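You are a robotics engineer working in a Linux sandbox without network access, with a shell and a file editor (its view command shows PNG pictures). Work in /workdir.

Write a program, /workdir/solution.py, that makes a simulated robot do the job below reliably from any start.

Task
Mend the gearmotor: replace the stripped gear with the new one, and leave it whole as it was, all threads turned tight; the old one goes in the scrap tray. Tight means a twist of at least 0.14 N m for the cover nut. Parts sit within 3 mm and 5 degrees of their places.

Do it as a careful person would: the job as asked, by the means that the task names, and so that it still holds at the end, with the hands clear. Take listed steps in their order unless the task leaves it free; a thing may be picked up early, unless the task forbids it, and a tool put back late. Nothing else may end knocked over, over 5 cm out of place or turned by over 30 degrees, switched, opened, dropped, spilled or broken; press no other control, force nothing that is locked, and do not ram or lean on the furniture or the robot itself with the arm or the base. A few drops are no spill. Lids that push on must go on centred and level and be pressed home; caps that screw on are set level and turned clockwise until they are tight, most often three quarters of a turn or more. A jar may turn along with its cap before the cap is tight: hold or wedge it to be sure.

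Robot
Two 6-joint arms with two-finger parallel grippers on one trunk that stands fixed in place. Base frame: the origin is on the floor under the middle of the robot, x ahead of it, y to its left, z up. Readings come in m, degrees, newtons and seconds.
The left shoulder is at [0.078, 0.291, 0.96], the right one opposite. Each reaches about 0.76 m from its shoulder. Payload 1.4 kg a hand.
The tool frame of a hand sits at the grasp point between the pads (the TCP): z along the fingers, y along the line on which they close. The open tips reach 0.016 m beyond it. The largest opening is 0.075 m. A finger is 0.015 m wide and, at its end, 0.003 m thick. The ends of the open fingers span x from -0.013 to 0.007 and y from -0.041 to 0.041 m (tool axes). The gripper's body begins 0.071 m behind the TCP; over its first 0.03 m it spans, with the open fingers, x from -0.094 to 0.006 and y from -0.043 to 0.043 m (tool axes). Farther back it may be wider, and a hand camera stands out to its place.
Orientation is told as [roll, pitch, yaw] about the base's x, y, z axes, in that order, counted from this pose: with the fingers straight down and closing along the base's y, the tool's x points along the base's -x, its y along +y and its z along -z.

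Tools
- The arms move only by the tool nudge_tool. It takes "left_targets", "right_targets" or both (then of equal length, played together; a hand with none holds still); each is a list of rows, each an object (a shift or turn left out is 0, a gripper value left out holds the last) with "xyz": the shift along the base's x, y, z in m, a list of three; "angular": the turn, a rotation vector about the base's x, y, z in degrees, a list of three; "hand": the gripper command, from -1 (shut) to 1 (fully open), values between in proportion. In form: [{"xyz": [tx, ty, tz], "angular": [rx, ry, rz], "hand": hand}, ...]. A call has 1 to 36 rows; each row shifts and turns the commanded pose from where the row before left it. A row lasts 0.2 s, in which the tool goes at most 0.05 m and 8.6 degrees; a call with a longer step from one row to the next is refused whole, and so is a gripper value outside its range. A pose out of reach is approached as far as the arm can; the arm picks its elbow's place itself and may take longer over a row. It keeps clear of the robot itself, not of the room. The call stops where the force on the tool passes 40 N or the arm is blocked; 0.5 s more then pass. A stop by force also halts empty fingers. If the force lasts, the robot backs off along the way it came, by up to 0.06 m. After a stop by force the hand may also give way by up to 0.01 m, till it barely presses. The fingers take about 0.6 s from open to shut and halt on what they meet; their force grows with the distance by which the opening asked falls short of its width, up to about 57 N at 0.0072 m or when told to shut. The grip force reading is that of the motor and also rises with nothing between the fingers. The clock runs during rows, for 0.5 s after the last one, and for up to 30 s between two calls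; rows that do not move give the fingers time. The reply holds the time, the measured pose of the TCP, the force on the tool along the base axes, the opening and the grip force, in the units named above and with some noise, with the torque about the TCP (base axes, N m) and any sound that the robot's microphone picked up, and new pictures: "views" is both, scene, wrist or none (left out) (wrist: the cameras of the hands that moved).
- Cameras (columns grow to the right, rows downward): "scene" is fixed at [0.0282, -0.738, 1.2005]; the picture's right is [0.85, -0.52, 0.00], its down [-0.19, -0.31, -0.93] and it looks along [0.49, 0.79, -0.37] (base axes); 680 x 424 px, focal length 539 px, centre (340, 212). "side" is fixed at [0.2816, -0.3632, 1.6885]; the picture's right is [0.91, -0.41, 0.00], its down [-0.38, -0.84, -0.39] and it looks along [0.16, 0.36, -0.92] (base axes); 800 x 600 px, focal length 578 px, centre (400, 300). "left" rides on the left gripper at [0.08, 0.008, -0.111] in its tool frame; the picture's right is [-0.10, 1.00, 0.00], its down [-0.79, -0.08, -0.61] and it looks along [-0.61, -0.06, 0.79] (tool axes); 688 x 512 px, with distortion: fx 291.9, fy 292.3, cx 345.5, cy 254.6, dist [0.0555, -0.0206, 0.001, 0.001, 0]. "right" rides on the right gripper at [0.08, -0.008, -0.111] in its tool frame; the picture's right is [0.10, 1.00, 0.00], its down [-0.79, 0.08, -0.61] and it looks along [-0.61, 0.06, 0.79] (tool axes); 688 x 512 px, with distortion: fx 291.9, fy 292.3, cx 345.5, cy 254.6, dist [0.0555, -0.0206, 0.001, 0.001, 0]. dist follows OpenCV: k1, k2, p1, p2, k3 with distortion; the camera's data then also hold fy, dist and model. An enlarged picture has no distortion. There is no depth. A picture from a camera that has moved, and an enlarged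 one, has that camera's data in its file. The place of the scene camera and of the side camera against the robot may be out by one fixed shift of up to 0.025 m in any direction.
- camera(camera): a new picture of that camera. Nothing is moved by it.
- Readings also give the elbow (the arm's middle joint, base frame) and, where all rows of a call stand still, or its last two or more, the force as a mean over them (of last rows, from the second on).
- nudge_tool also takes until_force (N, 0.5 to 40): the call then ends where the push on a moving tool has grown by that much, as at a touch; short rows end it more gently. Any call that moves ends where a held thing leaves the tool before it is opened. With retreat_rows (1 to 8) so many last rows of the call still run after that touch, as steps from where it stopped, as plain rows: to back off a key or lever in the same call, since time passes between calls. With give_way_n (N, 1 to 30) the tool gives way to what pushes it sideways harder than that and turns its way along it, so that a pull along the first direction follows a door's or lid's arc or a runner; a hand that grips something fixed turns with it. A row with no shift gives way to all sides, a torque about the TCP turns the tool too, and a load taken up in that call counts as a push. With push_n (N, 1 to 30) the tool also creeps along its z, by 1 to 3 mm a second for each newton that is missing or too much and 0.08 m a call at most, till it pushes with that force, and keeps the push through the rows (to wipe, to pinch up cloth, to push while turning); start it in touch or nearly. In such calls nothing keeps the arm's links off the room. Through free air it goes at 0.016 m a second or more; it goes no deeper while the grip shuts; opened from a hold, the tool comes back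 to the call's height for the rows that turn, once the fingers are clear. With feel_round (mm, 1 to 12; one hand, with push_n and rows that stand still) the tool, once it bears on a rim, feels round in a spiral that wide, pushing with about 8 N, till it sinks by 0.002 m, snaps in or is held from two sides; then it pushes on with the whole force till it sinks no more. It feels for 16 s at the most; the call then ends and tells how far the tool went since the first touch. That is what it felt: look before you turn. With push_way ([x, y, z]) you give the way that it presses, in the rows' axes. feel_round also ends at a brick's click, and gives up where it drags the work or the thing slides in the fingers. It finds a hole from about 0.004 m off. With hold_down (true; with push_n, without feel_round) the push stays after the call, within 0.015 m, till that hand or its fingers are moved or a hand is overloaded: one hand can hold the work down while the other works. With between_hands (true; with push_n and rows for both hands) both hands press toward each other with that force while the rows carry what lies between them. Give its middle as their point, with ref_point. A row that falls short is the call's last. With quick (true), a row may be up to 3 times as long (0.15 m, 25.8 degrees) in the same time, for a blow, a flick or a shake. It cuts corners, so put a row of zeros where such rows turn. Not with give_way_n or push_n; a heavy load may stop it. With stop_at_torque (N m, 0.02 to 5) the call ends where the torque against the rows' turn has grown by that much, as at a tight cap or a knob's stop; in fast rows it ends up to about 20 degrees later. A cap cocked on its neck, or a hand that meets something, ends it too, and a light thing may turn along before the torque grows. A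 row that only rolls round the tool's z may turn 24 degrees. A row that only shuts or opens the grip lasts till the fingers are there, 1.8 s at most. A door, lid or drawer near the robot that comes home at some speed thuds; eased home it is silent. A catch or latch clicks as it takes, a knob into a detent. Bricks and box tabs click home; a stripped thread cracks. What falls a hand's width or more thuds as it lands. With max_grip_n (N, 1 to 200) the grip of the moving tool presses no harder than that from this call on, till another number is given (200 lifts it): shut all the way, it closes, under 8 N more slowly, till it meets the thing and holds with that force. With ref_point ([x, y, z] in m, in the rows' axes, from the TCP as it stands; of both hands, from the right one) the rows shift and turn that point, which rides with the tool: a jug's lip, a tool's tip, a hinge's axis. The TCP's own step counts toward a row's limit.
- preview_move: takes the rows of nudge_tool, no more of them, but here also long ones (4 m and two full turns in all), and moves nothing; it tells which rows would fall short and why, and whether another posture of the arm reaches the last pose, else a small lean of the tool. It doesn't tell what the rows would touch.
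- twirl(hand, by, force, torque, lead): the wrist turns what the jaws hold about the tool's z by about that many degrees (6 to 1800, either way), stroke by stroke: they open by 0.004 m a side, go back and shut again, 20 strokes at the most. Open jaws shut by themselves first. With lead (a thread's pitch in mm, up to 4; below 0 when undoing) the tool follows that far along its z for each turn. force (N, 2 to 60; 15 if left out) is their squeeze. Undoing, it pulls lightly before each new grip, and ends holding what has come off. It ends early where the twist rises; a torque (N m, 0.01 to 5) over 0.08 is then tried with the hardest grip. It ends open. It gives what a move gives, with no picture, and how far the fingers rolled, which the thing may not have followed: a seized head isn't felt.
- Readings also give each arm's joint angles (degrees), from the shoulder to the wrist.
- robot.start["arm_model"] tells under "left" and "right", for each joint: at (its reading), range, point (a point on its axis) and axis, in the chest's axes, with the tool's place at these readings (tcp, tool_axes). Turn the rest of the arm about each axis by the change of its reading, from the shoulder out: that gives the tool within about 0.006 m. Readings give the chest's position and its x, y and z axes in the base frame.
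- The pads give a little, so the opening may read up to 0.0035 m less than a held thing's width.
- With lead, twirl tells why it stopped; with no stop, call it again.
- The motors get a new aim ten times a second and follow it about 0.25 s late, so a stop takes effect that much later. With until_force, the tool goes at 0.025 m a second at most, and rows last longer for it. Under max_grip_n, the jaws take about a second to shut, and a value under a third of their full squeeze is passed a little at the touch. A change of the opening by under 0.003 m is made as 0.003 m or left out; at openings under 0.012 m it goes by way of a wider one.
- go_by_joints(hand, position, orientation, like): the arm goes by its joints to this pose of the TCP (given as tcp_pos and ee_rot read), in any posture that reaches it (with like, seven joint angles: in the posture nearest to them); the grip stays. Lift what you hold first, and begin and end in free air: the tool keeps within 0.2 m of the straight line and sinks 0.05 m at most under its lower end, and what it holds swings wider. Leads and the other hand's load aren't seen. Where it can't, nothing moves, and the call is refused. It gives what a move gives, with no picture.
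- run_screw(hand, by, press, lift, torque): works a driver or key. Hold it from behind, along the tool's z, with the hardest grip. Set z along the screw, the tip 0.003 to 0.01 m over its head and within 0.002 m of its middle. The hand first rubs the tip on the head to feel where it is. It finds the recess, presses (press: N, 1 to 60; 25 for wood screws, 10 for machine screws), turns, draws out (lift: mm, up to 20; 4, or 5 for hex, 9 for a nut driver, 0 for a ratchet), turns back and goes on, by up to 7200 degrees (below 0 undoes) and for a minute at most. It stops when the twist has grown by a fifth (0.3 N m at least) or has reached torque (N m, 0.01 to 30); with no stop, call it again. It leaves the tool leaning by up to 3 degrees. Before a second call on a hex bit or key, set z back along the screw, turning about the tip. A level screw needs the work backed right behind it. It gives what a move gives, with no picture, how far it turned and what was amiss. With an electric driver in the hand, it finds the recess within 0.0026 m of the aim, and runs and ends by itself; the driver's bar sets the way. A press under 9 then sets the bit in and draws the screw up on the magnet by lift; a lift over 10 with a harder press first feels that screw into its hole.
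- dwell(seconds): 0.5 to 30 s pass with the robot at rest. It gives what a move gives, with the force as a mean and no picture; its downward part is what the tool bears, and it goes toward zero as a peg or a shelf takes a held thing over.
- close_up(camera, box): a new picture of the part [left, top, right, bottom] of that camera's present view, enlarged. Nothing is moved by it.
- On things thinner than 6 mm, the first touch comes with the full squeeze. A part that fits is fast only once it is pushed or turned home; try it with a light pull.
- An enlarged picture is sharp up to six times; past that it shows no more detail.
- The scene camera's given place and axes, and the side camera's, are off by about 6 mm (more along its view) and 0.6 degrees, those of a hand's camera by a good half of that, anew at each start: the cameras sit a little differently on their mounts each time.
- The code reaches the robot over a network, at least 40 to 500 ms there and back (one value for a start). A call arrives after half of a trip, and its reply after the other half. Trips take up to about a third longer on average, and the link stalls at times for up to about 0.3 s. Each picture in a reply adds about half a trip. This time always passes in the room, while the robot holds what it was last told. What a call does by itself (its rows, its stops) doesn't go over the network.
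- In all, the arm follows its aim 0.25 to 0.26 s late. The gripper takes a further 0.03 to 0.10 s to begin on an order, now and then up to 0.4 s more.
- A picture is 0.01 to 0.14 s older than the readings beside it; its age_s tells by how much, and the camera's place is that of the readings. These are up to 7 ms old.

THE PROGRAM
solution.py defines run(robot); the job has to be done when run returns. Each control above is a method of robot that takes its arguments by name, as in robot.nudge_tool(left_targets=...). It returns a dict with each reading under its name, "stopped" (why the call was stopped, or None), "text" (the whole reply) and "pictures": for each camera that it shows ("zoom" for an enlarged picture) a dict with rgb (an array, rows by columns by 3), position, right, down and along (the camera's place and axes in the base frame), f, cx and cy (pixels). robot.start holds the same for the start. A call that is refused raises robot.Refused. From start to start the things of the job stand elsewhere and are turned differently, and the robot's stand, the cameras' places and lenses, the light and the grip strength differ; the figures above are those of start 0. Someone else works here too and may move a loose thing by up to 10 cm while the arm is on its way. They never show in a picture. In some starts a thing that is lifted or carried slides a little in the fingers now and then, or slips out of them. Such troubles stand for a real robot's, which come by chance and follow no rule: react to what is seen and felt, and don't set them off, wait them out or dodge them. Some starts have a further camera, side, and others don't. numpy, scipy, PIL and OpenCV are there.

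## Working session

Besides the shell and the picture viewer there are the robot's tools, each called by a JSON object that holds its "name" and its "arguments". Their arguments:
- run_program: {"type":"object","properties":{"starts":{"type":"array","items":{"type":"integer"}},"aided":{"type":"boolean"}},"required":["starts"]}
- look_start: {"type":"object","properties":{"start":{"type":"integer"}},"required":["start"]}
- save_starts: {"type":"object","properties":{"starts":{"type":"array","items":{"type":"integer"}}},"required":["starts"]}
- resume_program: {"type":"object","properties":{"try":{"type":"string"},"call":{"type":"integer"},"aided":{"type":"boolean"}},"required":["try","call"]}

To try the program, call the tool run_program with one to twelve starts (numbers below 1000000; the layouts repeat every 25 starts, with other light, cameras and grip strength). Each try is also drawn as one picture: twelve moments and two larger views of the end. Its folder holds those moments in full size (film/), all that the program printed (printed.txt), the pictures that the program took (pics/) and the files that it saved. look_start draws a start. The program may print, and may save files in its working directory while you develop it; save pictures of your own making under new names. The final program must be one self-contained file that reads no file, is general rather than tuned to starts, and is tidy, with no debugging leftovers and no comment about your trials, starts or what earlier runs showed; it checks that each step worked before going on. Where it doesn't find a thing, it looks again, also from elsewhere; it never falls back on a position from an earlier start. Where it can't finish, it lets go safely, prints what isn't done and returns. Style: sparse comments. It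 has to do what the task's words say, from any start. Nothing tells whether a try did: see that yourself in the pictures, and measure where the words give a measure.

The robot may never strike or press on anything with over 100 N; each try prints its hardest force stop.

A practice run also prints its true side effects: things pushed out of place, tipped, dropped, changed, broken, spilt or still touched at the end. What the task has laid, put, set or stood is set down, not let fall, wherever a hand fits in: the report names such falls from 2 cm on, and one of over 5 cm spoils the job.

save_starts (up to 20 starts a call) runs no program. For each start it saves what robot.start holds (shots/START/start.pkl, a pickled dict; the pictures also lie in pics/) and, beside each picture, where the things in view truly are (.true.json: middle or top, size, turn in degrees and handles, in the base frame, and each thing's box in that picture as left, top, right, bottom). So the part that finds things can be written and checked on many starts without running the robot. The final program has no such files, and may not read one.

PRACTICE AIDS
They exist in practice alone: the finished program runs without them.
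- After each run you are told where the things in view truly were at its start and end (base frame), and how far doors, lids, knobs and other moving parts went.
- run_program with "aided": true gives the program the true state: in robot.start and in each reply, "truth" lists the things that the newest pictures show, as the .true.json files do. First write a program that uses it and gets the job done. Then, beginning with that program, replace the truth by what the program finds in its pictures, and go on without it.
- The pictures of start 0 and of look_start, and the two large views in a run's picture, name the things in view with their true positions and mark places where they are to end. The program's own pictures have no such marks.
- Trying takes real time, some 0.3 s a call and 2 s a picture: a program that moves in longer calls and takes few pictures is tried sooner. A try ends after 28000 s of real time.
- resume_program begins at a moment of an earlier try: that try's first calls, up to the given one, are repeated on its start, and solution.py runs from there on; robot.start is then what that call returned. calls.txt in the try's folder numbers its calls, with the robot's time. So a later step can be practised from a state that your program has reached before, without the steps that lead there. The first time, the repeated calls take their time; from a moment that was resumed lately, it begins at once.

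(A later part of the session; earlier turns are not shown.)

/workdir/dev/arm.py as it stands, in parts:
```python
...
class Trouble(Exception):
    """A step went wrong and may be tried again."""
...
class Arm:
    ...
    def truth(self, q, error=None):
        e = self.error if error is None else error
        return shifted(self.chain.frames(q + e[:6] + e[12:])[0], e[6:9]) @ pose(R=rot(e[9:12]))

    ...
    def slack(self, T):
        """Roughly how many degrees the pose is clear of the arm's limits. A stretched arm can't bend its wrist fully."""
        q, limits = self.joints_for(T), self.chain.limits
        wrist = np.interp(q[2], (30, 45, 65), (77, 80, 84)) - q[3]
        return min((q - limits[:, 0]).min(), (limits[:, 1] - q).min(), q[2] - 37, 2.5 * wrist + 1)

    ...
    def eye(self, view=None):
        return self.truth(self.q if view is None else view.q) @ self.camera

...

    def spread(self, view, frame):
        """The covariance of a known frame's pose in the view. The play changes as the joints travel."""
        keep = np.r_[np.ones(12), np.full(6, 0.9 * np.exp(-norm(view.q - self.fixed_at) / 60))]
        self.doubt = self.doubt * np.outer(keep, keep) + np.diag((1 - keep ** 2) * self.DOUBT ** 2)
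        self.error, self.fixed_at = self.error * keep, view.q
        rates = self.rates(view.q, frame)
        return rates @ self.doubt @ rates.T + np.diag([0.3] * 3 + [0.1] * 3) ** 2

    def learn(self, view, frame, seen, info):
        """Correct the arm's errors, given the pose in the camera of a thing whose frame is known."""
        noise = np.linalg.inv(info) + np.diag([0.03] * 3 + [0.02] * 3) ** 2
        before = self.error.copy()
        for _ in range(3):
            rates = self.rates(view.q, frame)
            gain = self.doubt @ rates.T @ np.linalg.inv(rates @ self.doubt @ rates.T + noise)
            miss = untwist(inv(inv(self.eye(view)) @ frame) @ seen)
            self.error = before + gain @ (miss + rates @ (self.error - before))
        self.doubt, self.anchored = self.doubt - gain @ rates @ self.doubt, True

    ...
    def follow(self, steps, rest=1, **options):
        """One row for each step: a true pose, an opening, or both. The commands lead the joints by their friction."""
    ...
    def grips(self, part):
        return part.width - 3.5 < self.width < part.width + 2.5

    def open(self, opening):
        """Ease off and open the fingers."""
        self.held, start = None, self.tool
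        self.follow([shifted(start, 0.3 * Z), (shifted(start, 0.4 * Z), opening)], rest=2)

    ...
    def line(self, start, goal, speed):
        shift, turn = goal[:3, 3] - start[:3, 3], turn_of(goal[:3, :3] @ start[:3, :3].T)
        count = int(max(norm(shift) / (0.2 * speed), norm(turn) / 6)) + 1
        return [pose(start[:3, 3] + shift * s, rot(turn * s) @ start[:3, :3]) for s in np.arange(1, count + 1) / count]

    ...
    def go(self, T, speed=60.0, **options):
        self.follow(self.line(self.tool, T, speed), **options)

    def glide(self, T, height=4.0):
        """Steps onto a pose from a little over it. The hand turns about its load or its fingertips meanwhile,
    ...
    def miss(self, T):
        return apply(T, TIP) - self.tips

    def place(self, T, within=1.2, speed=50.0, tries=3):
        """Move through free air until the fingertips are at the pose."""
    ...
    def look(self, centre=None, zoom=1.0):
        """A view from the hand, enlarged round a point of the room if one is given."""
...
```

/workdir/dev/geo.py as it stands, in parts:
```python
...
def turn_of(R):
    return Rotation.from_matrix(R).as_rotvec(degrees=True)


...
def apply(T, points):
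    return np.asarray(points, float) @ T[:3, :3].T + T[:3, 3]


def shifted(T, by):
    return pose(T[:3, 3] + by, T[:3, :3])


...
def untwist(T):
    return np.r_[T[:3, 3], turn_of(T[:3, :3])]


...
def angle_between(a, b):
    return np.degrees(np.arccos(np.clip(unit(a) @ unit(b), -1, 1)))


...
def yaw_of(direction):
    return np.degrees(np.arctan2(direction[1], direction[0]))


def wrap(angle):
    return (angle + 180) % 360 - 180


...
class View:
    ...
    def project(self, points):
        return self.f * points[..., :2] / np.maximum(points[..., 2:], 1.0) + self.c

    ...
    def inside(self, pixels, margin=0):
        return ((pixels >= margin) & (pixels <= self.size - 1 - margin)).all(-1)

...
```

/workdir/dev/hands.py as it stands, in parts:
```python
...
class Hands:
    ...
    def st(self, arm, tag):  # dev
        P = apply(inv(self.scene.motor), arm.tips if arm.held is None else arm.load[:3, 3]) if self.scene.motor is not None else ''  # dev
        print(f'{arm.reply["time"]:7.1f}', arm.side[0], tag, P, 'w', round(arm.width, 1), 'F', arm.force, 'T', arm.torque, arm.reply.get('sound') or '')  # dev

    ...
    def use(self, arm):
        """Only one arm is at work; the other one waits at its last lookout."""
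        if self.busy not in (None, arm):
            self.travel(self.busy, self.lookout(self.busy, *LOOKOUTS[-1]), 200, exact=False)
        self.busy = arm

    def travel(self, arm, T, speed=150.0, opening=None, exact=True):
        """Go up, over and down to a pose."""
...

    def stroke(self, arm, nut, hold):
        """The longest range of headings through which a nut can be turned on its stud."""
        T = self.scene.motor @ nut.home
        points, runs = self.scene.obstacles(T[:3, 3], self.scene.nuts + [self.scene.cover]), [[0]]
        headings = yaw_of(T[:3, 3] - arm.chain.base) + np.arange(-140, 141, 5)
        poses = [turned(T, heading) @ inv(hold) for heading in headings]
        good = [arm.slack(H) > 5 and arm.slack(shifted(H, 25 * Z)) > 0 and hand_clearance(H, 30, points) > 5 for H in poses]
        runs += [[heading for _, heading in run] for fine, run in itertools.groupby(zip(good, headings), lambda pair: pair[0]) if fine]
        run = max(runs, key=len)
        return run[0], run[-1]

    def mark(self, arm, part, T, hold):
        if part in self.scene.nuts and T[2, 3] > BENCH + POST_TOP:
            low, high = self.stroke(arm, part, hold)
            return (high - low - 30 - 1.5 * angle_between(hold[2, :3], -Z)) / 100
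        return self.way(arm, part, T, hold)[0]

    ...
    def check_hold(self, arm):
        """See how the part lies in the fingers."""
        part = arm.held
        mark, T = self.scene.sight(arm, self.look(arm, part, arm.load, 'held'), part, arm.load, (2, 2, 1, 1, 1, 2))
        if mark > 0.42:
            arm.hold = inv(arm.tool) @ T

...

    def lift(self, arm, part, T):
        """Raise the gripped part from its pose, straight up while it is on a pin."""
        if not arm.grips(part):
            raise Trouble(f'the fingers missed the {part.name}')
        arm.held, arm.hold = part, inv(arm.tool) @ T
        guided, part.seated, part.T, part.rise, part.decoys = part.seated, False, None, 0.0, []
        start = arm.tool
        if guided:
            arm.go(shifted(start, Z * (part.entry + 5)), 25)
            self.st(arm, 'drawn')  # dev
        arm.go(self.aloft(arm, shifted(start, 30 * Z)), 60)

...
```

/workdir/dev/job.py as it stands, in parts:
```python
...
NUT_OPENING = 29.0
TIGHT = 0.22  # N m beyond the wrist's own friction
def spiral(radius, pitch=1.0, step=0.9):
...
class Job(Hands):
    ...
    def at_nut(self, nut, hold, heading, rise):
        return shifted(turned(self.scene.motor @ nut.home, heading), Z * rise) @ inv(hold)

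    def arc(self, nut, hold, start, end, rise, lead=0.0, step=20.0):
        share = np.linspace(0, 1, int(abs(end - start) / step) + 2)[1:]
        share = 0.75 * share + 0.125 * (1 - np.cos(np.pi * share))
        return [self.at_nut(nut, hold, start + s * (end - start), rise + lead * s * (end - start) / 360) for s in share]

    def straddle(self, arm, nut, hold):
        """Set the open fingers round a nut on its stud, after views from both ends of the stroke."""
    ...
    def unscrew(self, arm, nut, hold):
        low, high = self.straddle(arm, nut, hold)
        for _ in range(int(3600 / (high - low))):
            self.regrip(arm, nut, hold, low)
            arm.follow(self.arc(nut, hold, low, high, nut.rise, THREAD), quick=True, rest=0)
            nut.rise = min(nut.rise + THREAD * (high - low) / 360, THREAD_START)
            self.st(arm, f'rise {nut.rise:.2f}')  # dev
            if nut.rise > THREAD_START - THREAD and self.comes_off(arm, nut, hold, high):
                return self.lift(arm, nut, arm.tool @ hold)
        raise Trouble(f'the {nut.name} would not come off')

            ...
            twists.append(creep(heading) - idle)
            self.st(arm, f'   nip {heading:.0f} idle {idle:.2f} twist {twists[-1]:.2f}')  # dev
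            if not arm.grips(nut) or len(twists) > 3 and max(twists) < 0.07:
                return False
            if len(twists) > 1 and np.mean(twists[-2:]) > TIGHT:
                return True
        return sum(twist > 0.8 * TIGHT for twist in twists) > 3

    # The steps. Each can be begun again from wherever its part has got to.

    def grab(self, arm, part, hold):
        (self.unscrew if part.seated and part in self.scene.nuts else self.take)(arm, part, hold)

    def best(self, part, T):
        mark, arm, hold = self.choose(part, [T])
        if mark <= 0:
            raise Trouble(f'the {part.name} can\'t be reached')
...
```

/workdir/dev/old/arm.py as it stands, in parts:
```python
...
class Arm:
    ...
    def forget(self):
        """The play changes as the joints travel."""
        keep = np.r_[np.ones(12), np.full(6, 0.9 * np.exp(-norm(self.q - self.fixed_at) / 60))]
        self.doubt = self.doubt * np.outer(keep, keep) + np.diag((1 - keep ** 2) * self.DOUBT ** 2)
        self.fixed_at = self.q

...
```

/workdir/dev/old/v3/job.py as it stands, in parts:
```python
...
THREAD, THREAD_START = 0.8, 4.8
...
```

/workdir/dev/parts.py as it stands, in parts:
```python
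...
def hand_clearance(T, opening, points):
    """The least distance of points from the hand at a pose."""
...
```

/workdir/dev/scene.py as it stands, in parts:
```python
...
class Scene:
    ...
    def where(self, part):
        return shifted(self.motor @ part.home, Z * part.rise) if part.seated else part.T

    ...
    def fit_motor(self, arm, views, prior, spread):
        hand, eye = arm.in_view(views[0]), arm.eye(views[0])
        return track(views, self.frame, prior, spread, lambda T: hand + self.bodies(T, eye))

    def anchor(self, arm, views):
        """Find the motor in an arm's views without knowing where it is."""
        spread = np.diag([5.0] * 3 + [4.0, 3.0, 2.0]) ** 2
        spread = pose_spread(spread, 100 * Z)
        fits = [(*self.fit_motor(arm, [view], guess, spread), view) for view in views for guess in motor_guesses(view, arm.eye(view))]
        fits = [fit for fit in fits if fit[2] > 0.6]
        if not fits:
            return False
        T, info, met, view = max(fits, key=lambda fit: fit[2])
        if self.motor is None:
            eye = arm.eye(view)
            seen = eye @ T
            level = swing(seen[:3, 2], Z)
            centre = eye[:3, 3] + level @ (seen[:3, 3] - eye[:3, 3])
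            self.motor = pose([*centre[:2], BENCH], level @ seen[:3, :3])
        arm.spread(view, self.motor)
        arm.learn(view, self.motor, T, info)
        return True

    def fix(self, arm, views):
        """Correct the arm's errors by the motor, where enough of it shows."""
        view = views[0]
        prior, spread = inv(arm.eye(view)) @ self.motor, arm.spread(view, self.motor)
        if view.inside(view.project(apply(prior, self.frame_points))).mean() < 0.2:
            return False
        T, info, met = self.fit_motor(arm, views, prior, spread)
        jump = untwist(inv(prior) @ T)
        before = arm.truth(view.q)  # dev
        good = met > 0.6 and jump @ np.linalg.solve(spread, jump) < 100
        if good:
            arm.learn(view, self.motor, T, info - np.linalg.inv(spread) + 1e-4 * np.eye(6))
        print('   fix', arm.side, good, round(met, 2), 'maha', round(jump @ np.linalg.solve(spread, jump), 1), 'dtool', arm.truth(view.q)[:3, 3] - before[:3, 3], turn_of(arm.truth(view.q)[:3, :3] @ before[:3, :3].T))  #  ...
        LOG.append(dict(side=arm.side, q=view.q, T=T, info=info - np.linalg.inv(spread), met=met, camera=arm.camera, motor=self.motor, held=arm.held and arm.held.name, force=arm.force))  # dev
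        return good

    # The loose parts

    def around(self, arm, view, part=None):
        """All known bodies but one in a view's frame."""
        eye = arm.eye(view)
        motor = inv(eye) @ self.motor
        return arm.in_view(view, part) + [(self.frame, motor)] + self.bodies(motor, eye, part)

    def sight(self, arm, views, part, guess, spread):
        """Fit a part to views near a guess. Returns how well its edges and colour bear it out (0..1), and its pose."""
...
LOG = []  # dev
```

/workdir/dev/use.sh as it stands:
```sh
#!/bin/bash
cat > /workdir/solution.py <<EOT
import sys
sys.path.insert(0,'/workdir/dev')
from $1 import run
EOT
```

```bash
cd /workdir/dev; python - <<'EOF'
s=open('job.py').read()
a=s.index("    def arc(self"); b=s.index("    # The steps. Each can")
new='''    def arc(self, arm, nut, hold, end, rise, lead=0.0, step=20.0):
        """Steps round a stud, from the hand's present heading to another one."""
        out = yaw_of(arm.tips - arm.chain.base)
        by = end - out - wrap(yaw_of((arm.tool @ hold)[:3, 0]) - out)
        share = np.linspace(0, 1, int(abs(by) / step) + 2)[1:]
        share = 0.75 * share + 0.125 * (1 - np.cos(np.pi * share))
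        return [self.at_nut(nut, hold, end - (1 - s) * by, rise + lead * s * by / 360) for s in share]

    def circle(self, arm, nut, hold, rise, ends):
        """Come over a stud and look at the motor from the middle and both ends of the stroke."""
        self.use(arm)
        self.travel(arm, self.at_nut(nut, hold, np.mean(self.stroke(arm, nut, hold)), rise), exact=False,
                    opening=NUT_OPENING if arm.held is None else None)
        self.scene.fix(arm, [arm.look()])
        for end in ends:
            arm.follow(self.arc(arm, nut, hold, self.stroke(arm, nut, hold)[end], rise), quick=True)
            self.scene.fix(arm, [arm.look()])
        low, high = self.stroke(arm, nut, hold)
        print('   stroke', arm.side, round(angle_between(hold[2, :3], -Z)), round(low), round(high))  # dev
        if high - low < 40:
            raise Trouble(f'the {nut.name} is out of reach')
        return low, high

    def regrip(self, arm, nut, hold, heading):
        steps = self.arc(arm, nut, hold, heading, nut.rise)
        arm.follow([NUT_OPENING] + steps + [shifted(steps[-1], 0.2 * Z), 0.0], quick=True, rest=0)
        self.confirm(arm, nut)

    def comes_off(self, arm, nut, hold, heading):
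        """Pull lightly on the gripped nut."""
        raised = self.at_nut(nut, hold, heading, nut.rise + 15)
        arm.go(raised, 45)
        self.st(arm, f'pulled, short by {arm.miss(raised)[2]:.1f}')  # dev
        self.confirm(arm, nut)
        if arm.miss(raised)[2] < 5.5:
            return True
        arm.go(self.at_nut(nut, hold, heading, nut.rise), 75, rest=0)
        return False

    def unscrew(self, arm, nut, hold):
        low, high = self.circle(arm, nut, hold, 25, (1, 0))
        arm.place(self.at_nut(nut, hold, low, nut.rise))
        for _ in range(int(3600 / (high - low))):
            self.regrip(arm, nut, hold, low)
            arm.follow(self.arc(arm, nut, hold, high, nut.rise, THREAD), quick=True, rest=0)
            nut.rise = min(nut.rise + THREAD * (high - low) / 360, THREAD_START)
            self.st(arm, f'rise {nut.rise:.2f}')  # dev
            if nut.rise > THREAD_START - THREAD and self.comes_off(arm, nut, hold, high):
                return self.lift(arm, nut, arm.tool @ hold)
        raise Trouble(f'the {nut.name} would not come off')

    def start_nut(self, arm):
        """Set the held nut on its stud and turn it till the thread holds it."""
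        nut = arm.held
        low, high = self.circle(arm, nut, arm.hold, nut.entry + 13, (0,))
        for radius in (0, 2.5, 3, 4):
            steps = self.arc(arm, nut, arm.hold, high, nut.entry + 11)
            arm.follow(steps + arm.glide(steps[-1])[1:], quick=True, rest=0)
            self.check_hold(arm)
            steps = arm.glide(self.at_nut(nut, arm.hold, high, nut.entry - 0.5), 4.5)
            steps += [shifted(steps[-1], -depth * Z) for depth in (2.5, 4.5, 6)]
            steps += [shifted(steps[-1], aside) for aside in spiral(radius)] + steps[-1:]
            arm.follow(arm.line(arm.tool, steps[0], 50) + steps[1:])
            self.st(arm, f'pushed {radius}')  # dev
            arm.follow(self.arc(arm, nut, arm.hold, low, nut.entry - 6.5, step=15), quick=True)
            self.st(arm, 'turned')  # dev
            nut.rise = THREAD_START - THREAD * (high - low) / 360
            if not self.comes_off(arm, nut, arm.hold, low):
                nut.seated, arm.held = True, None
                return low, high
        raise Trouble(f'the {nut.name} would not take its thread')

    def run_down(self, arm, nut, hold, low, high):
        """Turn a started nut down, stroke by stroke, till it is tight."""
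        for _ in range(int(4000 / (high - low))):
            self.regrip(arm, nut, hold, high)
            steps = self.arc(arm, nut, hold, low, nut.rise - 0.5, THREAD, 20 if nut.rise > 1.5 else 12)
            try:
                arm.follow(steps, quick=True, rest=0, stop_at_torque=0.1)
                nut.rise, resists = max(nut.rise - THREAD * (high - low) / 360, -0.5), arm.torque[2] > 0.15
            except Trouble:
                resists = True
            self.st(arm, f'rise {nut.rise:.2f} {resists}')  # dev
            if (resists or nut.rise <= -0.5) and self.nip(arm, nut, hold, low, min(high, (low + high) / 2 + 45)):
                arm.open(NUT_OPENING)
                arm.go(shifted(arm.tool, 25 * Z))
                self.scene.sight(arm, self.look(arm, nut, self.scene.motor @ nut.home, 'tight'), nut, self.scene.motor @ nut.home, (0.3, 0.3, 3, 0.5, 0.5, 1))  # dev
                nut.rise = 0.0
                return
        raise Trouble(f'the {nut.name} would not come tight')

    def nip(self, arm, nut, hold, low, high):
        """Turn the nut on in small steps, weighing the twist against that of the empty hand. Tells if it got tight."""
        def creep(heading):
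            arm.follow([self.at_nut(nut, hold, heading + left, nut.rise) for left in (2.5, 0)], rest=2)
            return arm.torque[2]

        arm.open(NUT_OPENING)
        arm.follow(self.arc(arm, nut, hold, high, nut.rise), quick=True, rest=0)
        idle, twists = np.mean([creep(high - step) for step in (5, 10, 15)]), []
        arm.follow([0.0], rest=0)
        for heading in np.arange(high - 20, low - 1, -5):
            twists.append(creep(heading) - idle)
            self.st(arm, f'   nip {heading:.0f} idle {idle:.2f} twist {twists[-1]:.2f}')  # dev
            if not arm.grips(nut) or len(twists) > 3 and max(twists) < 0.07:
                return False
            if len(twists) > 1 and np.mean(twists[-2:]) > TIGHT:
                return True
        return sum(twist > 0.8 * TIGHT for twist in twists) > 3

'''
s=s[:a]+new+s[b:]
s=s.replace("""            low, high = self.straddle(arm, nut, hold)
        else:""","""            low, high = self.circle(arm, nut, hold, 25, (0, 1))
            arm.place(self.at_nut(nut, hold, high, nut.rise))
        else:""")
open('job.py','w').write(s)

s=open('hands.py').read()
s=s.replace("""    def stroke(self, arm, nut, hold):""","""    def stroke(self, arm, nut, hold, margin=4.0):""")
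s=s.replace("""        good = [arm.slack(H) > 5 and arm.slack(shifted(H, 25 * Z)) > 0 and hand_clearance(H, 30, points) > 5 for H in poses]""",
"""        good = [min(arm.slack(H), arm.slack(shifted(H, 25 * Z)) + 5) > margin and hand_clearance(H, 30, points) > 5 for H in poses]""")
s=s.replace("""            low, high = self.stroke(arm, part, hold)
            return""","""            low, high = self.stroke(arm, part, hold, 9.0)
            return""")
s=s.replace("""    def lift(self, arm, part, T):
        \"\"\"Raise the gripped part from its pose, straight up while it is on a pin.\"\"\"
        if not arm.grips(part):
            raise Trouble(f'the fingers missed the {part.name}')
""","""    def confirm(self, arm, part):
        \"\"\"Shut fingers that don't hold the part leave its place in doubt.\"\"\"
        if not arm.grips(part):
            part.last, part.T, part.seated = arm.load if arm.held else self.scene.where(part), None, False
            raise Trouble(f'the fingers missed the {part.name}')

    def lift(self, arm, part, T):
        \"\"\"Raise the gripped part from its pose, straight up while it is on a pin.\"\"\"
        self.confirm(arm, part)
""")
open('hands.py','w').write(s)

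s=open('scene.py').read()
a=s.index("    def fix(self"); b=s.index("    # The loose parts")
new='''    def fix(self, arm, views):
        """Correct the arm's errors by the motor, where enough of it shows."""
        view = views[0]
        arm.forget(view)
        prior = inv(arm.eye(view)) @ self.motor
        if view.inside(view.project(apply(prior, self.frame_points))).mean() < 0.2:
            return False
        before = arm.truth(view.q)  # dev
        for wider in (1, 9):
            spread = wider * arm.spread(view, self.motor)
            T, info, met = self.fit_motor(arm, views, prior, spread)
            jump = untwist(inv(prior) @ T)
            good = met > 0.55 + 0.02 * wider and jump @ np.linalg.solve(spread, jump) < 100
            if good:
                arm.doubt = arm.doubt * np.sqrt(wider)
                arm.learn(view, self.motor, T, info - np.linalg.inv(spread) + 1e-4 * np.eye(6))
                break
        print('   fix', arm.side, good, 'wide' * (wider > 1), round(met, 2), 'maha', round(jump @ np.linalg.solve(spread, jump), 1), 'dtool', arm.truth(view.q)[:3, 3] - before[:3, 3], turn_of(arm.truth(view.q)[:3, :3] @ before[:3, :3].T), view.q.round())  # dev
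        LOG.append(dict(side=arm.side, q=view.q, T=T, info=info - np.linalg.inv(spread), met=met, camera=arm.camera, motor=self.motor, held=arm.held and arm.held.name, force=arm.force))  # dev
        return good

'''
s=s[:a]+new+s[b:]
s=s.replace("""        arm.spread(view, self.motor)
        arm.learn""","""        arm.forget(view)
        arm.learn""")
open('scene.py','w').write(s)

s=open('arm.py').read()
a=s.index("    def spread(self"); b=s.index("    def learn(self")
new='''    def forget(self, view):
        """The play in the joints changes as they travel."""
        keep = np.r_[np.ones(12), np.full(6, 0.9 * np.exp(-norm(view.q - self.fixed_at) / 60))]
        self.doubt = self.doubt * np.outer(keep, keep) + np.diag((1 - keep ** 2) * self.DOUBT ** 2)
        self.error, self.fixed_at = self.error * keep, view.q

    def spread(self, view, frame):
        """The covariance of a known frame's pose in the view."""
        rates = self.rates(view.q, frame)
        return rates @ self.doubt @ rates.T + np.diag([0.3] * 3 + [0.1] * 3) ** 2

'''
s=s[:a]+new+s[b:]
open('arm.py','w').write(s)
EOF
python t_plan.py | cut -c1-200 | grep firs | sed 's/np.float64//g' | cut -c1-90; grep -h '   fix' ../runs/024*/printed.txt | awk '{print $3,$4}' | sort | uniq -c
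```

```text
0 ((510.0), (80.0)) new  r0 2.0 | firs l10 1.7 220 | seco r40 0.5 140 | cove l20 1.6 | out
1 ((460.0), (180.0)) new  r20 1.9 | firs l0 1.9 230 | seco l10 1.8 220 | cove l0 1.7 | out
2 ((410.0), (130.0)) new  r0 2.0 | firs l0 2.0 240 | seco l0 1.9 230 | cove l0 1.7 | outp 
3 ((510.0), (130.0)) new  l10 2.0 | firs l10 1.8 220 | seco l30 0.6 140 | cove l10 1.6 | o
4 ((460.0), (80.0)) new  l30 1.9 | firs l0 1.9 230 | seco r10 1.1 170 | cove l10 1.6 | out
5 ((460.0), (30.0)) new  r30 1.2 | firs l0 1.9 230 | seco r10 1.7 220 | cove l10 1.6 | out
6 ((510.0), (230.0)) new  l20 1.2 | firs l10 1.8 220 | seco l10 1.6 220 | cove l0 1.7 | ou
9 ((460.0), (130.0)) new  l40 0.9 | firs l0 1.9 230 | seco l10 1.5 210 | cove l0 1.7 | out
10 ((460.0), (230.0)) new  l40 1.8 | firs l0 1.9 230 | seco l0 1.9 230 | cove l0 1.7 | out
11 ((510.0), (180.0)) new  r10 2.0 | firs l10 1.8 220 | seco l20 0.9 150 | cove l0 1.7 | o
16 ((488.0), (-233.0)) new  r0 1.5 | firs r30 0.7 150 | seco r0 2.0 240 | cove r0 1.7 | ou
17 ((453.0), (-198.0)) new  r0 1.8 | firs r20 1.0 160 | seco r0 2.0 240 | cove r0 1.7 | ou
20 ((410.0), (180.0)) new  r0 2.0 | firs l0 2.0 240 | seco l0 1.9 230 | cove l0 1.7 | outp
23 ((510.0), (30.0)) new  l40 1.8 | firs l10 1.5 210 | seco r20 0.8 150 | cove l30 1.5 | o
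      1 False 0.15
      1 True 0.73
      2 True 0.76
      1 True 0.77
      2 True 0.79
      1 True 0.81
      2 True 0.82
      5 True 0.83
      6 True 0.84
     14 True 0.85
     11 True 0.86
      6 True 0.87
     12 True 0.88
     10 True 0.89
     13 True 0.9
      9 True 0.91
      6 True 0.92
      9 True 0.93
      6 True 0.94
      4 True 0.95
      1 True 0.96
```

```bash
cd /workdir/dev; sed -i 's/part.last, part.T, part.seated = arm.load if arm.held else self.scene.where(part), None, False/part.last, part.T, part.seated = self.scene.where(part), None, False/' hands.py; python -m pyflakes job.py hands.py 2>/dev/null | grep -v "may be undefined\|import \*" ; cd ..; bash dev/use.sh full
```

```text
(no output)
```

{"name": "run_program", "arguments": {"starts": [0,6,16,23]}}

```text
start 0: the program ran to its end; ended at 1437 s after 681 calls; force stops 0; side effects: none; picture: runs/027_start0/film.png
truly, at the start (base frame, m): new gear middle [0.375, -0.094, 0.747], turned 123.0 degrees; black gear middle [0.51, 0.111, 0.807], turned -90.0 degrees; blue gear middle [0.51, 0.085, 0.814], turned -90.0 degrees; gold gear middle [0.51, 0.058, 0.821], turned -90.0 degrees; output gear middle [0.51, 0.029, 0.839], turned -90.0 degrees; gear cover plate middle [0.51, 0.08, 0.841], turned -90.0 degrees; cover nut middle [0.51, 0.178, 0.845], turned -90.0 degrees; cover nut middle [0.51, -0.018, 0.845], turned -90.0 degrees; stripped gear middle [0.51, 0.137, 0.8], turned -90.0 degrees; scrap tray top [0.51, -0.3, 0.744], turned -90.0 degrees; scrap tray middle [0.51, -0.3, 0.757], turned -90.0 degrees
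truly, at the end (base frame, m): new gear middle [0.51, 0.137, 0.8], turned 53.0 degrees; black gear middle [0.51, 0.111, 0.807], turned -86.0 degrees; blue gear middle [0.51, 0.085, 0.814], turned -84.0 degrees; gold gear middle [0.51, 0.058, 0.821], turned -25.0 degrees; output gear middle [0.51, 0.029, 0.839], turned -91.0 degrees; gear cover plate middle [0.51, 0.081, 0.841], turned -90.0 degrees; cover nut middle [0.51, 0.178, 0.845], turned -26.0 degrees; cover nut middle [0.51, -0.018, 0.845], turned -51.0 degrees; stripped gear middle [0.54, -0.304, 0.751], turned -92.0 degrees; scrap tray top [0.513, -0.3, 0.744], turned -90.0 degrees; scrap tray middle [0.513, -0.3, 0.757], turned -90.0 degrees
ar: 1', 'stopped in row 7 (right hand): the torque grew by the amount asked; the commanded pose is now the measured one'] q [32.73 38.96 82.62 23.03 93.02 -4.38] cmd [39.71 56.95 47.64 63.46 59.69 78.99] [-1.32 14.88 -2.48]
 1410.5 r rise 0.61 True [ 99.05   1.44 102.82] w 18.6 F [-0.1 -1.1  0.4] T [ 0.24  0.01 -0.07] 
 1421.2 r    nip 60 idle -0.01 twist 0.12 [ 99.07  -0.9  104.89] w 18.6 F [0.7 0.6 0.7] T [-0.03 -0.09  0.11] 
 1422.9 r    nip 55 idle -0.01 twist 0.14 [ 99.27  -0.75 104.8 ] w 18.6 F [ 0.9  1.  -1.1] T [-0.07 -0.05  0.13] 
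 1424.5 r    nip 50 idle -0.01 twist 0.24 [ 99.18  -0.71 104.79] w 18.6 F [ 0.1 -0.9  1.4] T [-0.04 -0.09  0.23] 
 1426.2 r    nip 45 idle -0.01 twist 0.25 [ 99.11  -0.78 104.76] w 18.6 F [0.  0.1 0.1] T [-0.07  0.    0.24] 
   fix right True  0.74 maha 2.8 dtool [-0.34 -1.1   0.94] [-0.22 -0.12  0.01] [ 32.  38.  78.  30.  97. -11.]
   shot 82 tight second nut
   sight second nut met 0.88 colour 0.89 d [ 0.07 -0.36  0.77  0.34  0.18 -0.  ]
DONE



............................................................................................................................................................................................................................................................................................................................................................................................................................................................................................................................................................................................................................................................................................................................................................................................................................................................................................................................................................................................................................................................................................................................................................................................................................................................................................................................................................................................................................................................................................................................................................

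start 6: the program ran to its end; ended at 483 s after 222 calls; force stops 0; side effects: none; picture: runs/027_start6/film.png
truly, at the start (base frame, m): new gear middle [0.582, 0.218, 0.747], turned -110.0 degrees; black gear middle [0.51, 0.261, 0.807], turned -90.0 degrees; blue gear middle [0.51, 0.235, 0.814], turned -90.0 degrees; gold gear middle [0.51, 0.208, 0.821], turned -90.0 degrees; output gear middle [0.51, 0.179, 0.839], turned -90.0 degrees; gear cover plate middle [0.51, 0.23, 0.841], turned -90.0 degrees; cover nut middle [0.51, 0.328, 0.845], turned -90.0 degrees; cover nut middle [0.51, 0.132, 0.845], turned -90.0 degrees; stripped gear middle [0.51, 0.287, 0.8], turned -90.0 degrees; scrap tray top [0.51, -0.15, 0.744], turned -90.0 degrees; scrap tray middle [0.51, -0.15, 0.757], turned -90.0 degrees
truly, at the end (base frame, m): new gear middle [0.582, 0.218, 0.747], turned -110.0 degrees; black gear middle [0.435, 0.39, 0.747], turned -149.0 degrees; blue gear middle [0.374, 0.284, 0.747], turned -152.0 degrees; gold gear middle [0.37, 0.21, 0.747], turned -154.0 degrees; output gear middle [0.426, 0.079, 0.758], turned -106.0 degrees; gear cover plate middle [0.428, 0.234, 0.748], turned -90.0 degrees; cover nut middle [0.484, 0.399, 0.746], turned -124.0 degrees; cover nut middle [0.478, 0.052, 0.746], turned -88.0 degrees; stripped gear middle [0.51, 0.287, 0.8], turned -90.0 degrees; scrap tray top [0.51, -0.15, 0.744], turned -90.0 degrees; scrap tray middle [0.51, -0.15, 0.757], turned -90.0 degrees
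ear 
   choose stripped gear l0:1.65 l10:1.70 l20:1.65 l30:1.51 l40:1.47
   choose stripped gear 
Trouble: the stripped gear can't be reached.
   choose stripped gear 
   choose stripped gear 
   choose stripped gear l0:1.65 l10:1.70 l20:1.65 l30:1.51 l40:1.47
   choose stripped gear 
Trouble: the stripped gear can't be reached.
   choose stripped gear 
   choose stripped gear 
   choose stripped gear l0:1.65 l10:1.70 l20:1.65 l30:1.51 l40:1.47
   choose stripped gear 
Trouble: the stripped gear can't be reached.
   choose stripped gear 
   choose stripped gear 
   choose stripped gear l0:1.65 l10:1.70 l20:1.65 l30:1.51 l40:1.47
   choose stripped gear 
Trouble: the stripped gear can't be reached.
Traceback (most recent call last):
  File "/workdir/dev/full.py", line 39, in run
    h.insist(*todo[k])
    ~~~~~~~~^^^^^^^^^^
  File "/workdir/dev/job.py", line 277, in insist
    raise Lost(f'the {part.name} could not be dealt with')
arm.Lost: the stripped gear could not be dealt with



.........................................................................................................................................................................................................................................................................................................................................................................................................................................................................................................................................................................................................................................................................................................................................................................................................................................................................................................................................................................................................................................................................................................................................................................................................................................................................................................................................................................................................................................................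...................................................................................................

start 16: the program ran to its end; ended at 610 s after 383 calls; force stops 0; side effects: none; picture: runs/027_start16/film.png
truly, at the start (base frame, m): new gear middle [0.472, -0.338, 0.751], turned 100.0 degrees; black gear middle [0.51, -0.211, 0.807], turned -135.0 degrees; blue gear middle [0.491, -0.23, 0.814], turned -135.0 degrees; gold gear middle [0.472, -0.249, 0.821], turned -135.0 degrees; output gear middle [0.452, -0.27, 0.839], turned -135.0 degrees; gear cover plate middle [0.488, -0.233, 0.841], turned -135.0 degrees; cover nut middle [0.557, -0.164, 0.845], turned -135.0 degrees; cover nut middle [0.419, -0.303, 0.845], turned -135.0 degrees; stripped gear middle [0.528, -0.193, 0.8], turned -135.0 degrees; scrap tray top [0.219, -0.502, 0.744], turned -135.0 degrees; scrap tray middle [0.219, -0.502, 0.757], turned -135.0 degrees; leaflet middle [0.649, -0.478, 0.873], turned -149.0 degrees
truly, at the end (base frame, m): new gear middle [0.411, -0.392, 0.747], turned 114.0 degrees; black gear middle [0.549, -0.308, 0.747], turned 163.0 degrees; blue gear middle [0.483, -0.033, 0.747], turned 134.0 degrees; gold gear middle [0.321, -0.398, 0.747], turned 158.0 degrees; output gear middle [0.321, -0.28, 0.758], turned -150.0 degrees; gear cover plate middle [0.419, -0.162, 0.748], turned -135.0 degrees; cover nut middle [0.528, -0.066, 0.746], turned -98.0 degrees; cover nut middle [0.366, -0.349, 0.746], turned -105.0 degrees; stripped gear middle [0.23, -0.504, 0.751], turned 107.0 degrees; scrap tray top [0.219, -0.502, 0.744], turned -135.0 degrees; scrap tray middle [0.219, -0.502, 0.757], turned -135.0 degrees; leaflet middle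 [0.649, -0.478, 0.873], turned -149.0 degrees
ose new gear r0:1.26 r10:1.57 r20:1.59 r30:1.51 r40:1.47
   fix right True  0.92 maha 4.3 dtool [ 1.19  1.97 -0.09] [ 0.08 -0.14  0.16] [-19.  26.  94.  54.  92.  25.]
   shot 46 over new gear
   sight new gear met 0.87 colour 0.85 d [-0.14 -2.56  1.71 -0.25  0.63  0.  ]
   fix right True  0.82 maha 0.9 dtool [ 0.47  0.02 -0.03] [-0.02 -0.03 -0.2 ] [-20.  34. 103.  38.  92.  25.]
   shot 47 over new gear
   sight new gear met 0.86 colour 0.81 d [-0.12 -0.08 -3.56 -0.26  0.49  0.  ]
  604.3 r at new gear [169.24  53.23  14.25] w 22.9 F [-2.   0.6  0. ] T [ 0.03 -0.03 -0.02] 
  605.5 r gripped [169.11  53.79  15.25] w 0.0 F [-1.1 -0.1 -0.2] T [ 0.05 -0.03 -0.02] 
Trouble: the fingers missed the new gear.
Traceback (most recent call last):
  File "/workdir/dev/full.py", line 39, in run
    h.insist(*todo[k])
    ~~~~~~~~^^^^^^^^^^
  File "/workdir/dev/job.py", line 277, in insist
    raise Lost(f'the {part.name} could not be dealt with')
arm.Lost: the new gear could not be dealt with



..........................................................................................................................................................................................................................................................................................................................................................................................................................................................................................................................................................................................................................................................................................................................................................................................................................................................................................................................................................................................................................................................................................................................................................................................................................................................................................................................................................................................................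..................................................................................................................................................

start 23: the program ran to its end; ended at 1128 s after 567 calls; force stops 0; side effects: none; picture: runs/027_start23/film.png
truly, at the start (base frame, m): new gear middle [0.45, -0.101, 0.752], turned 2.0 degrees; black gear middle [0.51, 0.061, 0.807], turned -90.0 degrees; blue gear middle [0.51, 0.035, 0.814], turned -90.0 degrees; gold gear middle [0.51, 0.008, 0.821], turned -90.0 degrees; output gear middle [0.51, -0.021, 0.839], turned -90.0 degrees; gear cover plate middle [0.51, 0.03, 0.841], turned -90.0 degrees; cover nut middle [0.51, 0.128, 0.845], turned -90.0 degrees; cover nut middle [0.51, -0.068, 0.845], turned -90.0 degrees; stripped gear middle [0.51, 0.087, 0.8], turned -90.0 degrees; scrap tray top [0.51, -0.35, 0.744], turned -90.0 degrees; scrap tray middle [0.51, -0.35, 0.757], turned -90.0 degrees
truly, at the end (base frame, m): new gear middle [0.51, 0.087, 0.8], turned -39.0 degrees; black gear middle [0.51, 0.061, 0.807], turned -140.0 degrees; blue gear middle [0.51, 0.035, 0.814], turned -97.0 degrees; gold gear middle [0.51, 0.008, 0.821], turned -97.0 degrees; output gear middle [0.51, -0.021, 0.839], turned -90.0 degrees; gear cover plate middle [0.509, 0.03, 0.841], turned -90.0 degrees; cover nut middle [0.51, 0.128, 0.845], turned 79.0 degrees; cover nut middle [0.51, -0.068, 0.845], turned -21.0 degrees; stripped gear middle [0.536, -0.352, 0.751], turned -107.0 degrees; scrap tray top [0.51, -0.35, 0.744], turned -90.0 degrees; scrap tray middle [0.51, -0.35, 0.757], turned -90.0 degrees
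 F [-4.  -5.2  0. ] T [ 0.2  -0.24  0.04] 
 1100.6 r rise 0.13 False [102.08   4.78 106.3 ] w 18.4 F [-2.9 -4.2  0.4] T [ 0.03 -0.04  0.02] 
   follow: ['time: 1107.8', "right joints allow a turn about the tool's z of: [90.0, -150.0]", 'stopped in row 10 (right hand): the torque grew by the amount asked; the commanded pose is now the measured one'] q [29.23 49.56 60.56 52.41 77.13 30.22] cmd [30.53 57.57 45.95 70.78 69.22 70.98] [-5.41  4.78 -3.82]
 1107.8 r rise 0.13 True [ 99.21   6.97 107.59] w 18.4 F [2.  1.  1.5] T [ 0.14  0.   -0.19] 
 1117.9 r    nip 53 idle -0.01 twist 0.17 [ 99.05   0.05 102.72] w 18.4 F [ 0.4  0.6 -0.3] T [-0.01 -0.02  0.16] 
 1119.4 r    nip 48 idle -0.01 twist 0.28 [ 99.     0.07 102.76] w 18.6 F [ 2.2 -0.5  0. ] T [0.17 0.1  0.27] 
   fix right True  0.84 maha 1.8 dtool [ 0.41 -0.24 -0.18] [-0.06  0.05 -0.04] [ 27.  48.  59.  57.  96. -24.]
   shot 68 tight second nut
   sight second nut met 0.9 colour 0.94 d [ 0.12  0.18  0.11 -0.09  0.07  0.  ]
DONE



.........................................................................................................................................................................................................................................................................................................................................................................................................................................................................................................................................................................................................................................................................................................................................................................................................................................................................................................................................................................................................................................................................................................................................................................................................................................................................................................................................................................................................................................................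...................................................................................................
```

```bash
cd /workdir; grep -v '^   \(fix\|shot\|choose\)' runs/027_start0/printed.txt | grep -v ' rise [0-9.]* \[' | sed 's/ w \([0-9.]*\) F/ w\1 F/' | cut -c1-210 | sed -n 1,140p
```

```text
   anchor left True [  80.26    6.34 -111.  ]
   anchor right True [  83.47   -9.14 -116.86]
motor [506.59  83.81 740.  ] -87.94981132781251
   found scrap tray [384.48  11.66   0.  ] tilt 0.0
   sight new gear met 0.0 colour 0.94 d [0. 0. 0. 0. 0. 0.]
   sight new gear met 0.15 colour 0.85 d [-3.1  10.01  0.69 -4.37 -1.27 -0.  ]
   sight new gear met 0.46 colour 0.89 d [ 7.56 -0.47  5.05  0.63  1.92 -0.  ]
   sight new gear met 0.86 colour 0.87 d [-1.62  1.27 -0.65  0.06  0.83 -0.  ]
   sight new gear met 0.22 colour 0.85 d [-4.7   6.49 -1.05 -4.28 -1.46 -0.01]
   sight new gear met 0.35 colour 0.91 d [ -1.94 -10.65   1.85   4.17  -1.3    0.  ]
   sight new gear met 0.5 colour 0.93 d [ 3.67 -4.74  3.66  1.78  1.94 -0.  ]
   sight new gear met 0.52 colour 0.69 d [-10.   -13.42   1.15   6.1   -5.    -0.  ]
   sight new gear met 0.45 colour 0.5 d [ 0.73  2.08 -0.92 -0.9   0.68  0.  ]
   sight new gear met 0.26 colour 0.82 d [-1.57  2.77 -1.5  -1.91 -1.07  0.  ]
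   sight new gear met 0.05 colour 1.0 d [-0.03  1.45 -0.26 -1.41 -0.3  -0.  ]
   sight new gear met 0.04 colour 1.0 d [ 1.05  0.97  0.69 -0.84  0.51 -0.  ]
   sight new gear met 0.47 colour 0.89 d [ 5.43 -3.61  4.86  1.54  1.35 -0.  ]
   sight new gear met 0.29 colour 0.9 d [-0.44 -8.31  3.65  3.52 -0.02  0.  ]
   sight new gear met 0.51 colour 0.59 d [ 3.    1.96  1.23 -0.89  1.37  0.  ]
   sight new gear met 0.99 colour 0.99 d [ 0.47 -0.02  0.49  0.64 -0.11 -0.  ]
   sight new gear met 0.0 colour 0.78 d [-0. -0. -0.  0.  0.  0.]
   sight new gear met 0.37 colour 0.57 d [-7.29 -3.69 -1.68  1.43 -3.17 -0.  ]
   sight new gear met 0.99 colour 0.97 d [ 1.96  0.63  1.16  0.68  0.31 -0.  ]
   sight new gear met 0.5 colour 0.75 d [-2.45  0.42 -1.04 -2.04 -2.08  0.  ]
   sight new gear met 0.13 colour 0.99 d [-2.23 -2.12 -2.45  1.01 -1.74 -0.01]
   sight new gear met 0.88 colour 0.87 d [ 1.53 -0.64  0.44  0.46  0.5  -0.  ]
   sight new gear met 0.2 colour 0.82 d [  8.6  -10.98  -2.27   4.75   3.06  -0.  ]
   sight new gear met 0.6 colour 0.78 d [-3.21  0.31 -1.75 -0.64 -1.64 -0.  ]
   sight new gear met 0.87 colour 0.84 d [-0.01 -0.03  0.22 -0.03 -0.1   0.  ]
   sight new gear met 0.55 colour 0.73 d [-2.25 -1.6  -2.26 -0.26 -1.19  0.  ]
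   sight new gear met 0.48 colour 0.59 d [-1.3  -2.4  -2.42  0.83 -0.33 -0.  ]
   sight new gear met 0.54 colour 0.74 d [-7.57 -0.72 -1.21 -2.67 -5.71 -0.01]
   sight new gear met 0.12 colour 0.99 d [-2.61  1.58 -0.61 -1.63 -0.61 -0.  ]
   sight new gear met 0.42 colour 0.45 d [ 4.07 -0.22  1.75 -1.92  2.92 -0.  ]
   sight new gear met 0.88 colour 0.9 d [ 1.31 -0.07  0.   -0.02  0.39  0.  ]
   found new gear [ 174.61 -130.96    1.16] tilt 0.7
STEP 0 call 38 real 134
== remove first nut at 52.7
   stroke left 10 -130 95
  145.2 l pulled, short by 9.7 [-99.25  -0.3  114.19] w18.6 F [-1.  -1.1 -8.1] T [-0.05 -0.14 -0.06] 
  155.2 l pulled, short by -1.8 [-99.01   0.98 126.  ] w18.3 F [-1.2  0.1 -0.3] T [ 0.   -0.05 -0.03] 
  156.9 l drawn [-99.23   2.31 136.76] w18.3 F [-0.6  0.2 -0.8] T [-0.04 -0.03  0.02] 
   bare 1.0 0 of 69
  168.4 l down 5 [-173.55  -17.23    5.2 ] w18.3 F [-0.5 -0.7  5. ] T [0.01 0.04 0.  ] 
STEP 1 call 78 real 484
== remove second nut at 171.7
   stroke right 20 -28 97
  276.6 r pulled, short by 15.6 [ 95.07   0.74 108.76] w18.6 F [-4.5 -1.1 -3.3] T [ 0.04 -0.23  0.02] 
  284.5 r pulled, short by 14.8 [ 95.1    1.18 109.85] w18.6 F [-6.1 -1.1 -3.5] T [ 0.08 -0.29 -0.03] 
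  292.7 r pulled, short by 15.6 [ 94.26   1.09 109.32] w18.6 F [-0.9  0.2 -4.7] T [ 0.1  -0.25 -0.05] 
  300.9 r pulled, short by 1.7 [ 96.51  -0.14 123.29] w18.3 F [1.8 0.3 0.1] T [0.04 0.01 0.04] 
  302.6 r drawn [ 95.15   2.04 130.69] w18.3 F [-3.5 -1.9 -1.1] T [ 0.   -0.03 -0.02] 
   follow: ['time: 303.8', "right hand out of reach, approached as far as the arm can: row 2 (row 2: the arm can't take that pose from this posture; short by 0.005 m and 0.0 degrees)", "right joints allow a tur
Trouble: the right arm fell short.
   follow: ['time: 304.9', "right hand out of reach, approached as far as the arm can: row 1 (row 1: the arm can't take that pose from this posture; short by 0.004 m and 0.0 degrees)", "right joints allow a tur
Trouble: the right arm fell short.
   follow: ['time: 308.0', "right joints allow a turn about the tool's z of: [10.0, -50.0]", 'stops so far: 1', 'stopped in row 1 (right hand): the arm was blocked; the commanded pose is now the measured one'] 
Trouble: stopped in row 1 (right hand): the arm was blocked; the commanded pose is now the measured one.
   bare 1.0 0 of 69
  319.9 r down 5 [174.51  -2.48  -5.75] w18.6 F [-0.6 -0.4  1.4] T [-0.03  0.04 -0.01] 
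  321.4 r down 9 [173.49  -0.76  -6.48] w18.6 F [-0.6 -0.4  3.8] T [0.   0.04 0.01] 
STEP 2 call 144 real 974
== remove cover at 324.6
  340.4 l at cover [ -0.33  -0.4  100.99] w19.4 F [-0.6  0.5 -0.4] T [0.05 0.   0.03] 
  341.8 l gripped [ -0.13  -0.3  101.19] w7.2 F [ 0.5 -0.2  0.2] T [-0.02 -0.02  0.01] 
  344.1 l drawn [ -0.87  -1.4  118.08] w7.2 F [-0.5 -0.7 -1. ] T [ 0.   -0.03 -0.02] 
   bare 0.02 0 of 723
  353.1 l down 5 [ -8.11 -84.52   0.06] w7.2 F [-1.2 -0.2  3.8] T [ 0.07 -0.02 -0.01] 
STEP 3 call 160 real 1047
== remove output gear at 356.4
  367.6 l at output gear [ 52.15  -0.16 103.62] w16.2 F [ 1.9 -0.9  0.8] T [0.05 0.02 0.01] 
  369.1 l gripped [ 51.81  -0.27 103.35] w4.9 F [-0.3 -1.1  0.2] T [-0.01 -0.01 -0.01] 
  370.7 l drawn [51.54 -0.96 93.44] w4.9 F [ 0.6  0.2 -0.4] T [ 0.01 -0.02  0.01] 
   bare 1.0 0 of 200
  380.8 l down 5 [  50.61 -144.97    1.02] w4.9 F [-1.3  0.5  2.8] T [-0.04  0.04 -0.03] 
STEP 4 call 175 real 1115
== remove gold gear at 384.0
  394.8 l at gold gear [22.23  0.22 81.39] w24.9 F [ 1.6 -0.4 -0.1] T [ 0.03  0.02 -0.01] 
  396.2 l gripped [22.08 -0.8  81.09] w11.9 F [-0.4  0.5 -0.2] T [ 0.03 -0.04  0.04] 
  398.2 l drawn [22.47 -1.36 91.08] w11.9 F [ 0.   0.4 -0.9] T [0.05 0.   0.02] 
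   bare 1.0 0 of 184
  409.0 l down 5 [ -22.58 -154.86    0.79] w11.9 F [-1.3  0.3  6.9] T [ 0.07  0.   -0.01] 
STEP 5 call 190 real 1199
== remove blue gear at 412.3
  423.9 l at blue gear [-5.11 -0.7  72.65] w22.0 F [ 2.4 -1.1  1.1] T [0.04 0.03 0.02] 
  425.3 l gripped [-5.01 -0.86 72.41] w10.7 F [ 0.6 -0.5 -0.3] T [ 0.01 -0.02 -0.02] 
  427.4 l drawn [-5.03  0.46 86.75] w10.7 F [ 0.  -0.6 -0.2] T [-0.02 -0.04  0.02] 
   bare 1.0 0 of 174
  438.6 l down 5 [ -94.06 -151.84    0.61] w10.4 F [-1.7  0.3  3.8] T [ 0.03  0.07 -0.02] 
STEP 6 call 205 real 1283
== remove black gear at 441.9
  453.1 l at black gear [-30.63   0.3   65.34] w22.6 F [0.2 0.8 0. ] T [ 0.03 -0.02 -0.05] 
  454.5 l gripped [-30.85  -0.77  65.29] w10.4 F [0.9 0.  0.2] T [-0.01  0.01 -0.03] 
  456.5 l drawn [-32.39  -1.32  78.71] w10.4 F [-0.5  0.9 -0.3] T [ 0.01 -0.03  0.03] 
   bare 1.0 0 of 165
  467.9 l down 5 [-162.95  -76.33    0.38] w10.4 F [0.8 0.2 3.5] T [-0.05  0.04 -0.02] 
STEP 7 call 220 real 1370
== scrap stripped gear at 471.2
  486.5 r at stripped gear [-57.     0.44  63.18] w23.5 F [ 3.2  2.8 -0.3] T [-0.02  0.03  0.04] 
  487.9 r gripped [-56.68  -0.3   62.61] w10.4 F [-0.7  0.6 -0.1] T [ 0.    0.03 -0.01] 
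  490.0 r drawn [-56.11  -0.32  70.51] w10.4 F [ 0.5 -0.3 -1.7] T [ 0.01  0.   -0.01] 
   tray 0.81 [ -4. -12.   0.   0.   0.  10.]
   found scrap tray [388.9   23.51   0.  ] tilt 0.0
  503.3 r down 5 [390.45  27.45   4.7 ] w10.4 F [-1.4  0.1  2.3] T [0.06 0.04 0.04] 
   sight stripped gear met 0.92 colour 0.96 d [-3.32 -1.29  3.58  0.12  0.68 -0.  ]
STEP 8 call 238 real 1463
== refit new gear at 506.6
Trouble: there is no free place for the new gear.
   sight new gear met 0.18 colour 0.97 d [-4.07  0.43 -0.93  2.1  -1.91 -0.  ]
   sight new gear met 0.11 colour 0.95 d [-1.95  0.97 -0.41  0.04 -0.97 -0.  ]
   sight new gear met 0.11 colour 0.99 d [ -0.82   5.85   4.99 -11.49 -13.53  -0.09]
   sight new gear met 0.12 colour 0.95 d [-1.7   1.66 -0.41  0.27 -2.68 -0.  ]
   sight new gear met 0.17 colour 0.94 d [-4.92  2.55 -0.51  2.98  1.16  0.  ]
   sight new gear met 0.11 colour 0.94 d [-0.97  1.15  0.33 -2.   -0.91  0.  ]
   sight new gear met 0.15 colour 0.89 d [ 1.11  5.49  0.71 -0.2   0.18 -0.  ]
   sight new gear met 0.19 colour 0.98 d [-5.31  2.84  0.82  7.77  1.52 -0.01]
   sight new gear met 0.14 colour 0.95 d [-2.41  0.04 -1.07  2.52 -1.2  -0.  ]
   sight new gear met 0.13 colour 0.86 d [-1.89  1.31 -0.88  0.48 -1.04 -0.  ]
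   sight new gear met 0.31 colour 0.7 d [  1.01  -2.61   2.92 -10.72  -3.24  -0.01]
   sight new gear met 0.36 colour 0.6 d [-1.57 -0.29 -1.15 -0.46  4.85 -0.  ]
   sight new gear met 0.87 colour 0.85 d [-4.68 -3.69 14.75  0.    0.11  0.  ]
   sight new gear met 0.88 colour 0.85 d [-4.8  -7.77 15.12  0.02  0.24  0.  ]
   sight new gear met 0.25 colour 0.81 d [ 0.25 -2.6  -0.89  1.87  0.83 -0.  ]
   found new gear [ 178.62 -141.87   15.12] tilt 0.2
   sight new gear met 0.88 colour 0.86 d [-1.85  3.52 -0.79  0.01  0.56  0.  ]
   sight new gear met 0.86 colour 0.84 d [ 1.8   1.09 -3.69 -0.13 -0.16 -0.  ]
  575.8 r at new gear [ 174.59 -142.02   17.91] w23.5 F [ 0.4  0.7 -0.5] T [ 0.02 -0.01 -0.07] 
  577.3 r gripped [ 174.9  -142.06   17.86] w0.0 F [-0.5  0.9  0.6] T [0.01 0.01 0.  ] 
Trouble: the fingers missed the new gear.
   sight new gear met 0.18 colour 0.97 d [-4.96  2.41  0.02  3.8   0.55  0.  ]
   sight new gear met 0.13 colour 0.95 d [-2.56  2.05 -0.56  0.59  0.22  0.  ]
   sight new gear met 0.11 colour 0.98 d [-4.27  6.67  4.59 -9.81 -8.38 -0.14]
   sight new gear met 0.16 colour 0.94 d [-4.8   2.5  -0.48  3.07  0.93  0.  ]
   sight new gear met 0.12 colour 0.95 d [-0.99  0.06 -0.6   0.81 -2.71 -0.  ]
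   sight new gear met 0.05 colour 1.0 d [-7.45  3.88 -0.53  1.25 -1.24 -0.  ]
   sight new gear met 0.13 colour 0.8 d [ 1.2   5.48  0.74 -0.17  0.31  0.  ]
   sight new gear met 0.12 colour 0.97 d [-3.93  1.96  0.41  2.46 -1.5   0.02]
   sight new gear met 0.14 colour 0.93 d [-3.24  1.21 -0.54  0.73 -1.51 -0.  ]
   sight new gear met 0.13 colour 0.92 d [-2.77  0.46 -1.41 -0.72 -0.79  0.  ]
   sight new gear met 0.3 colour 0.73 d [ -0.1   -2.72   1.25 -11.59   2.32   0.01]
```

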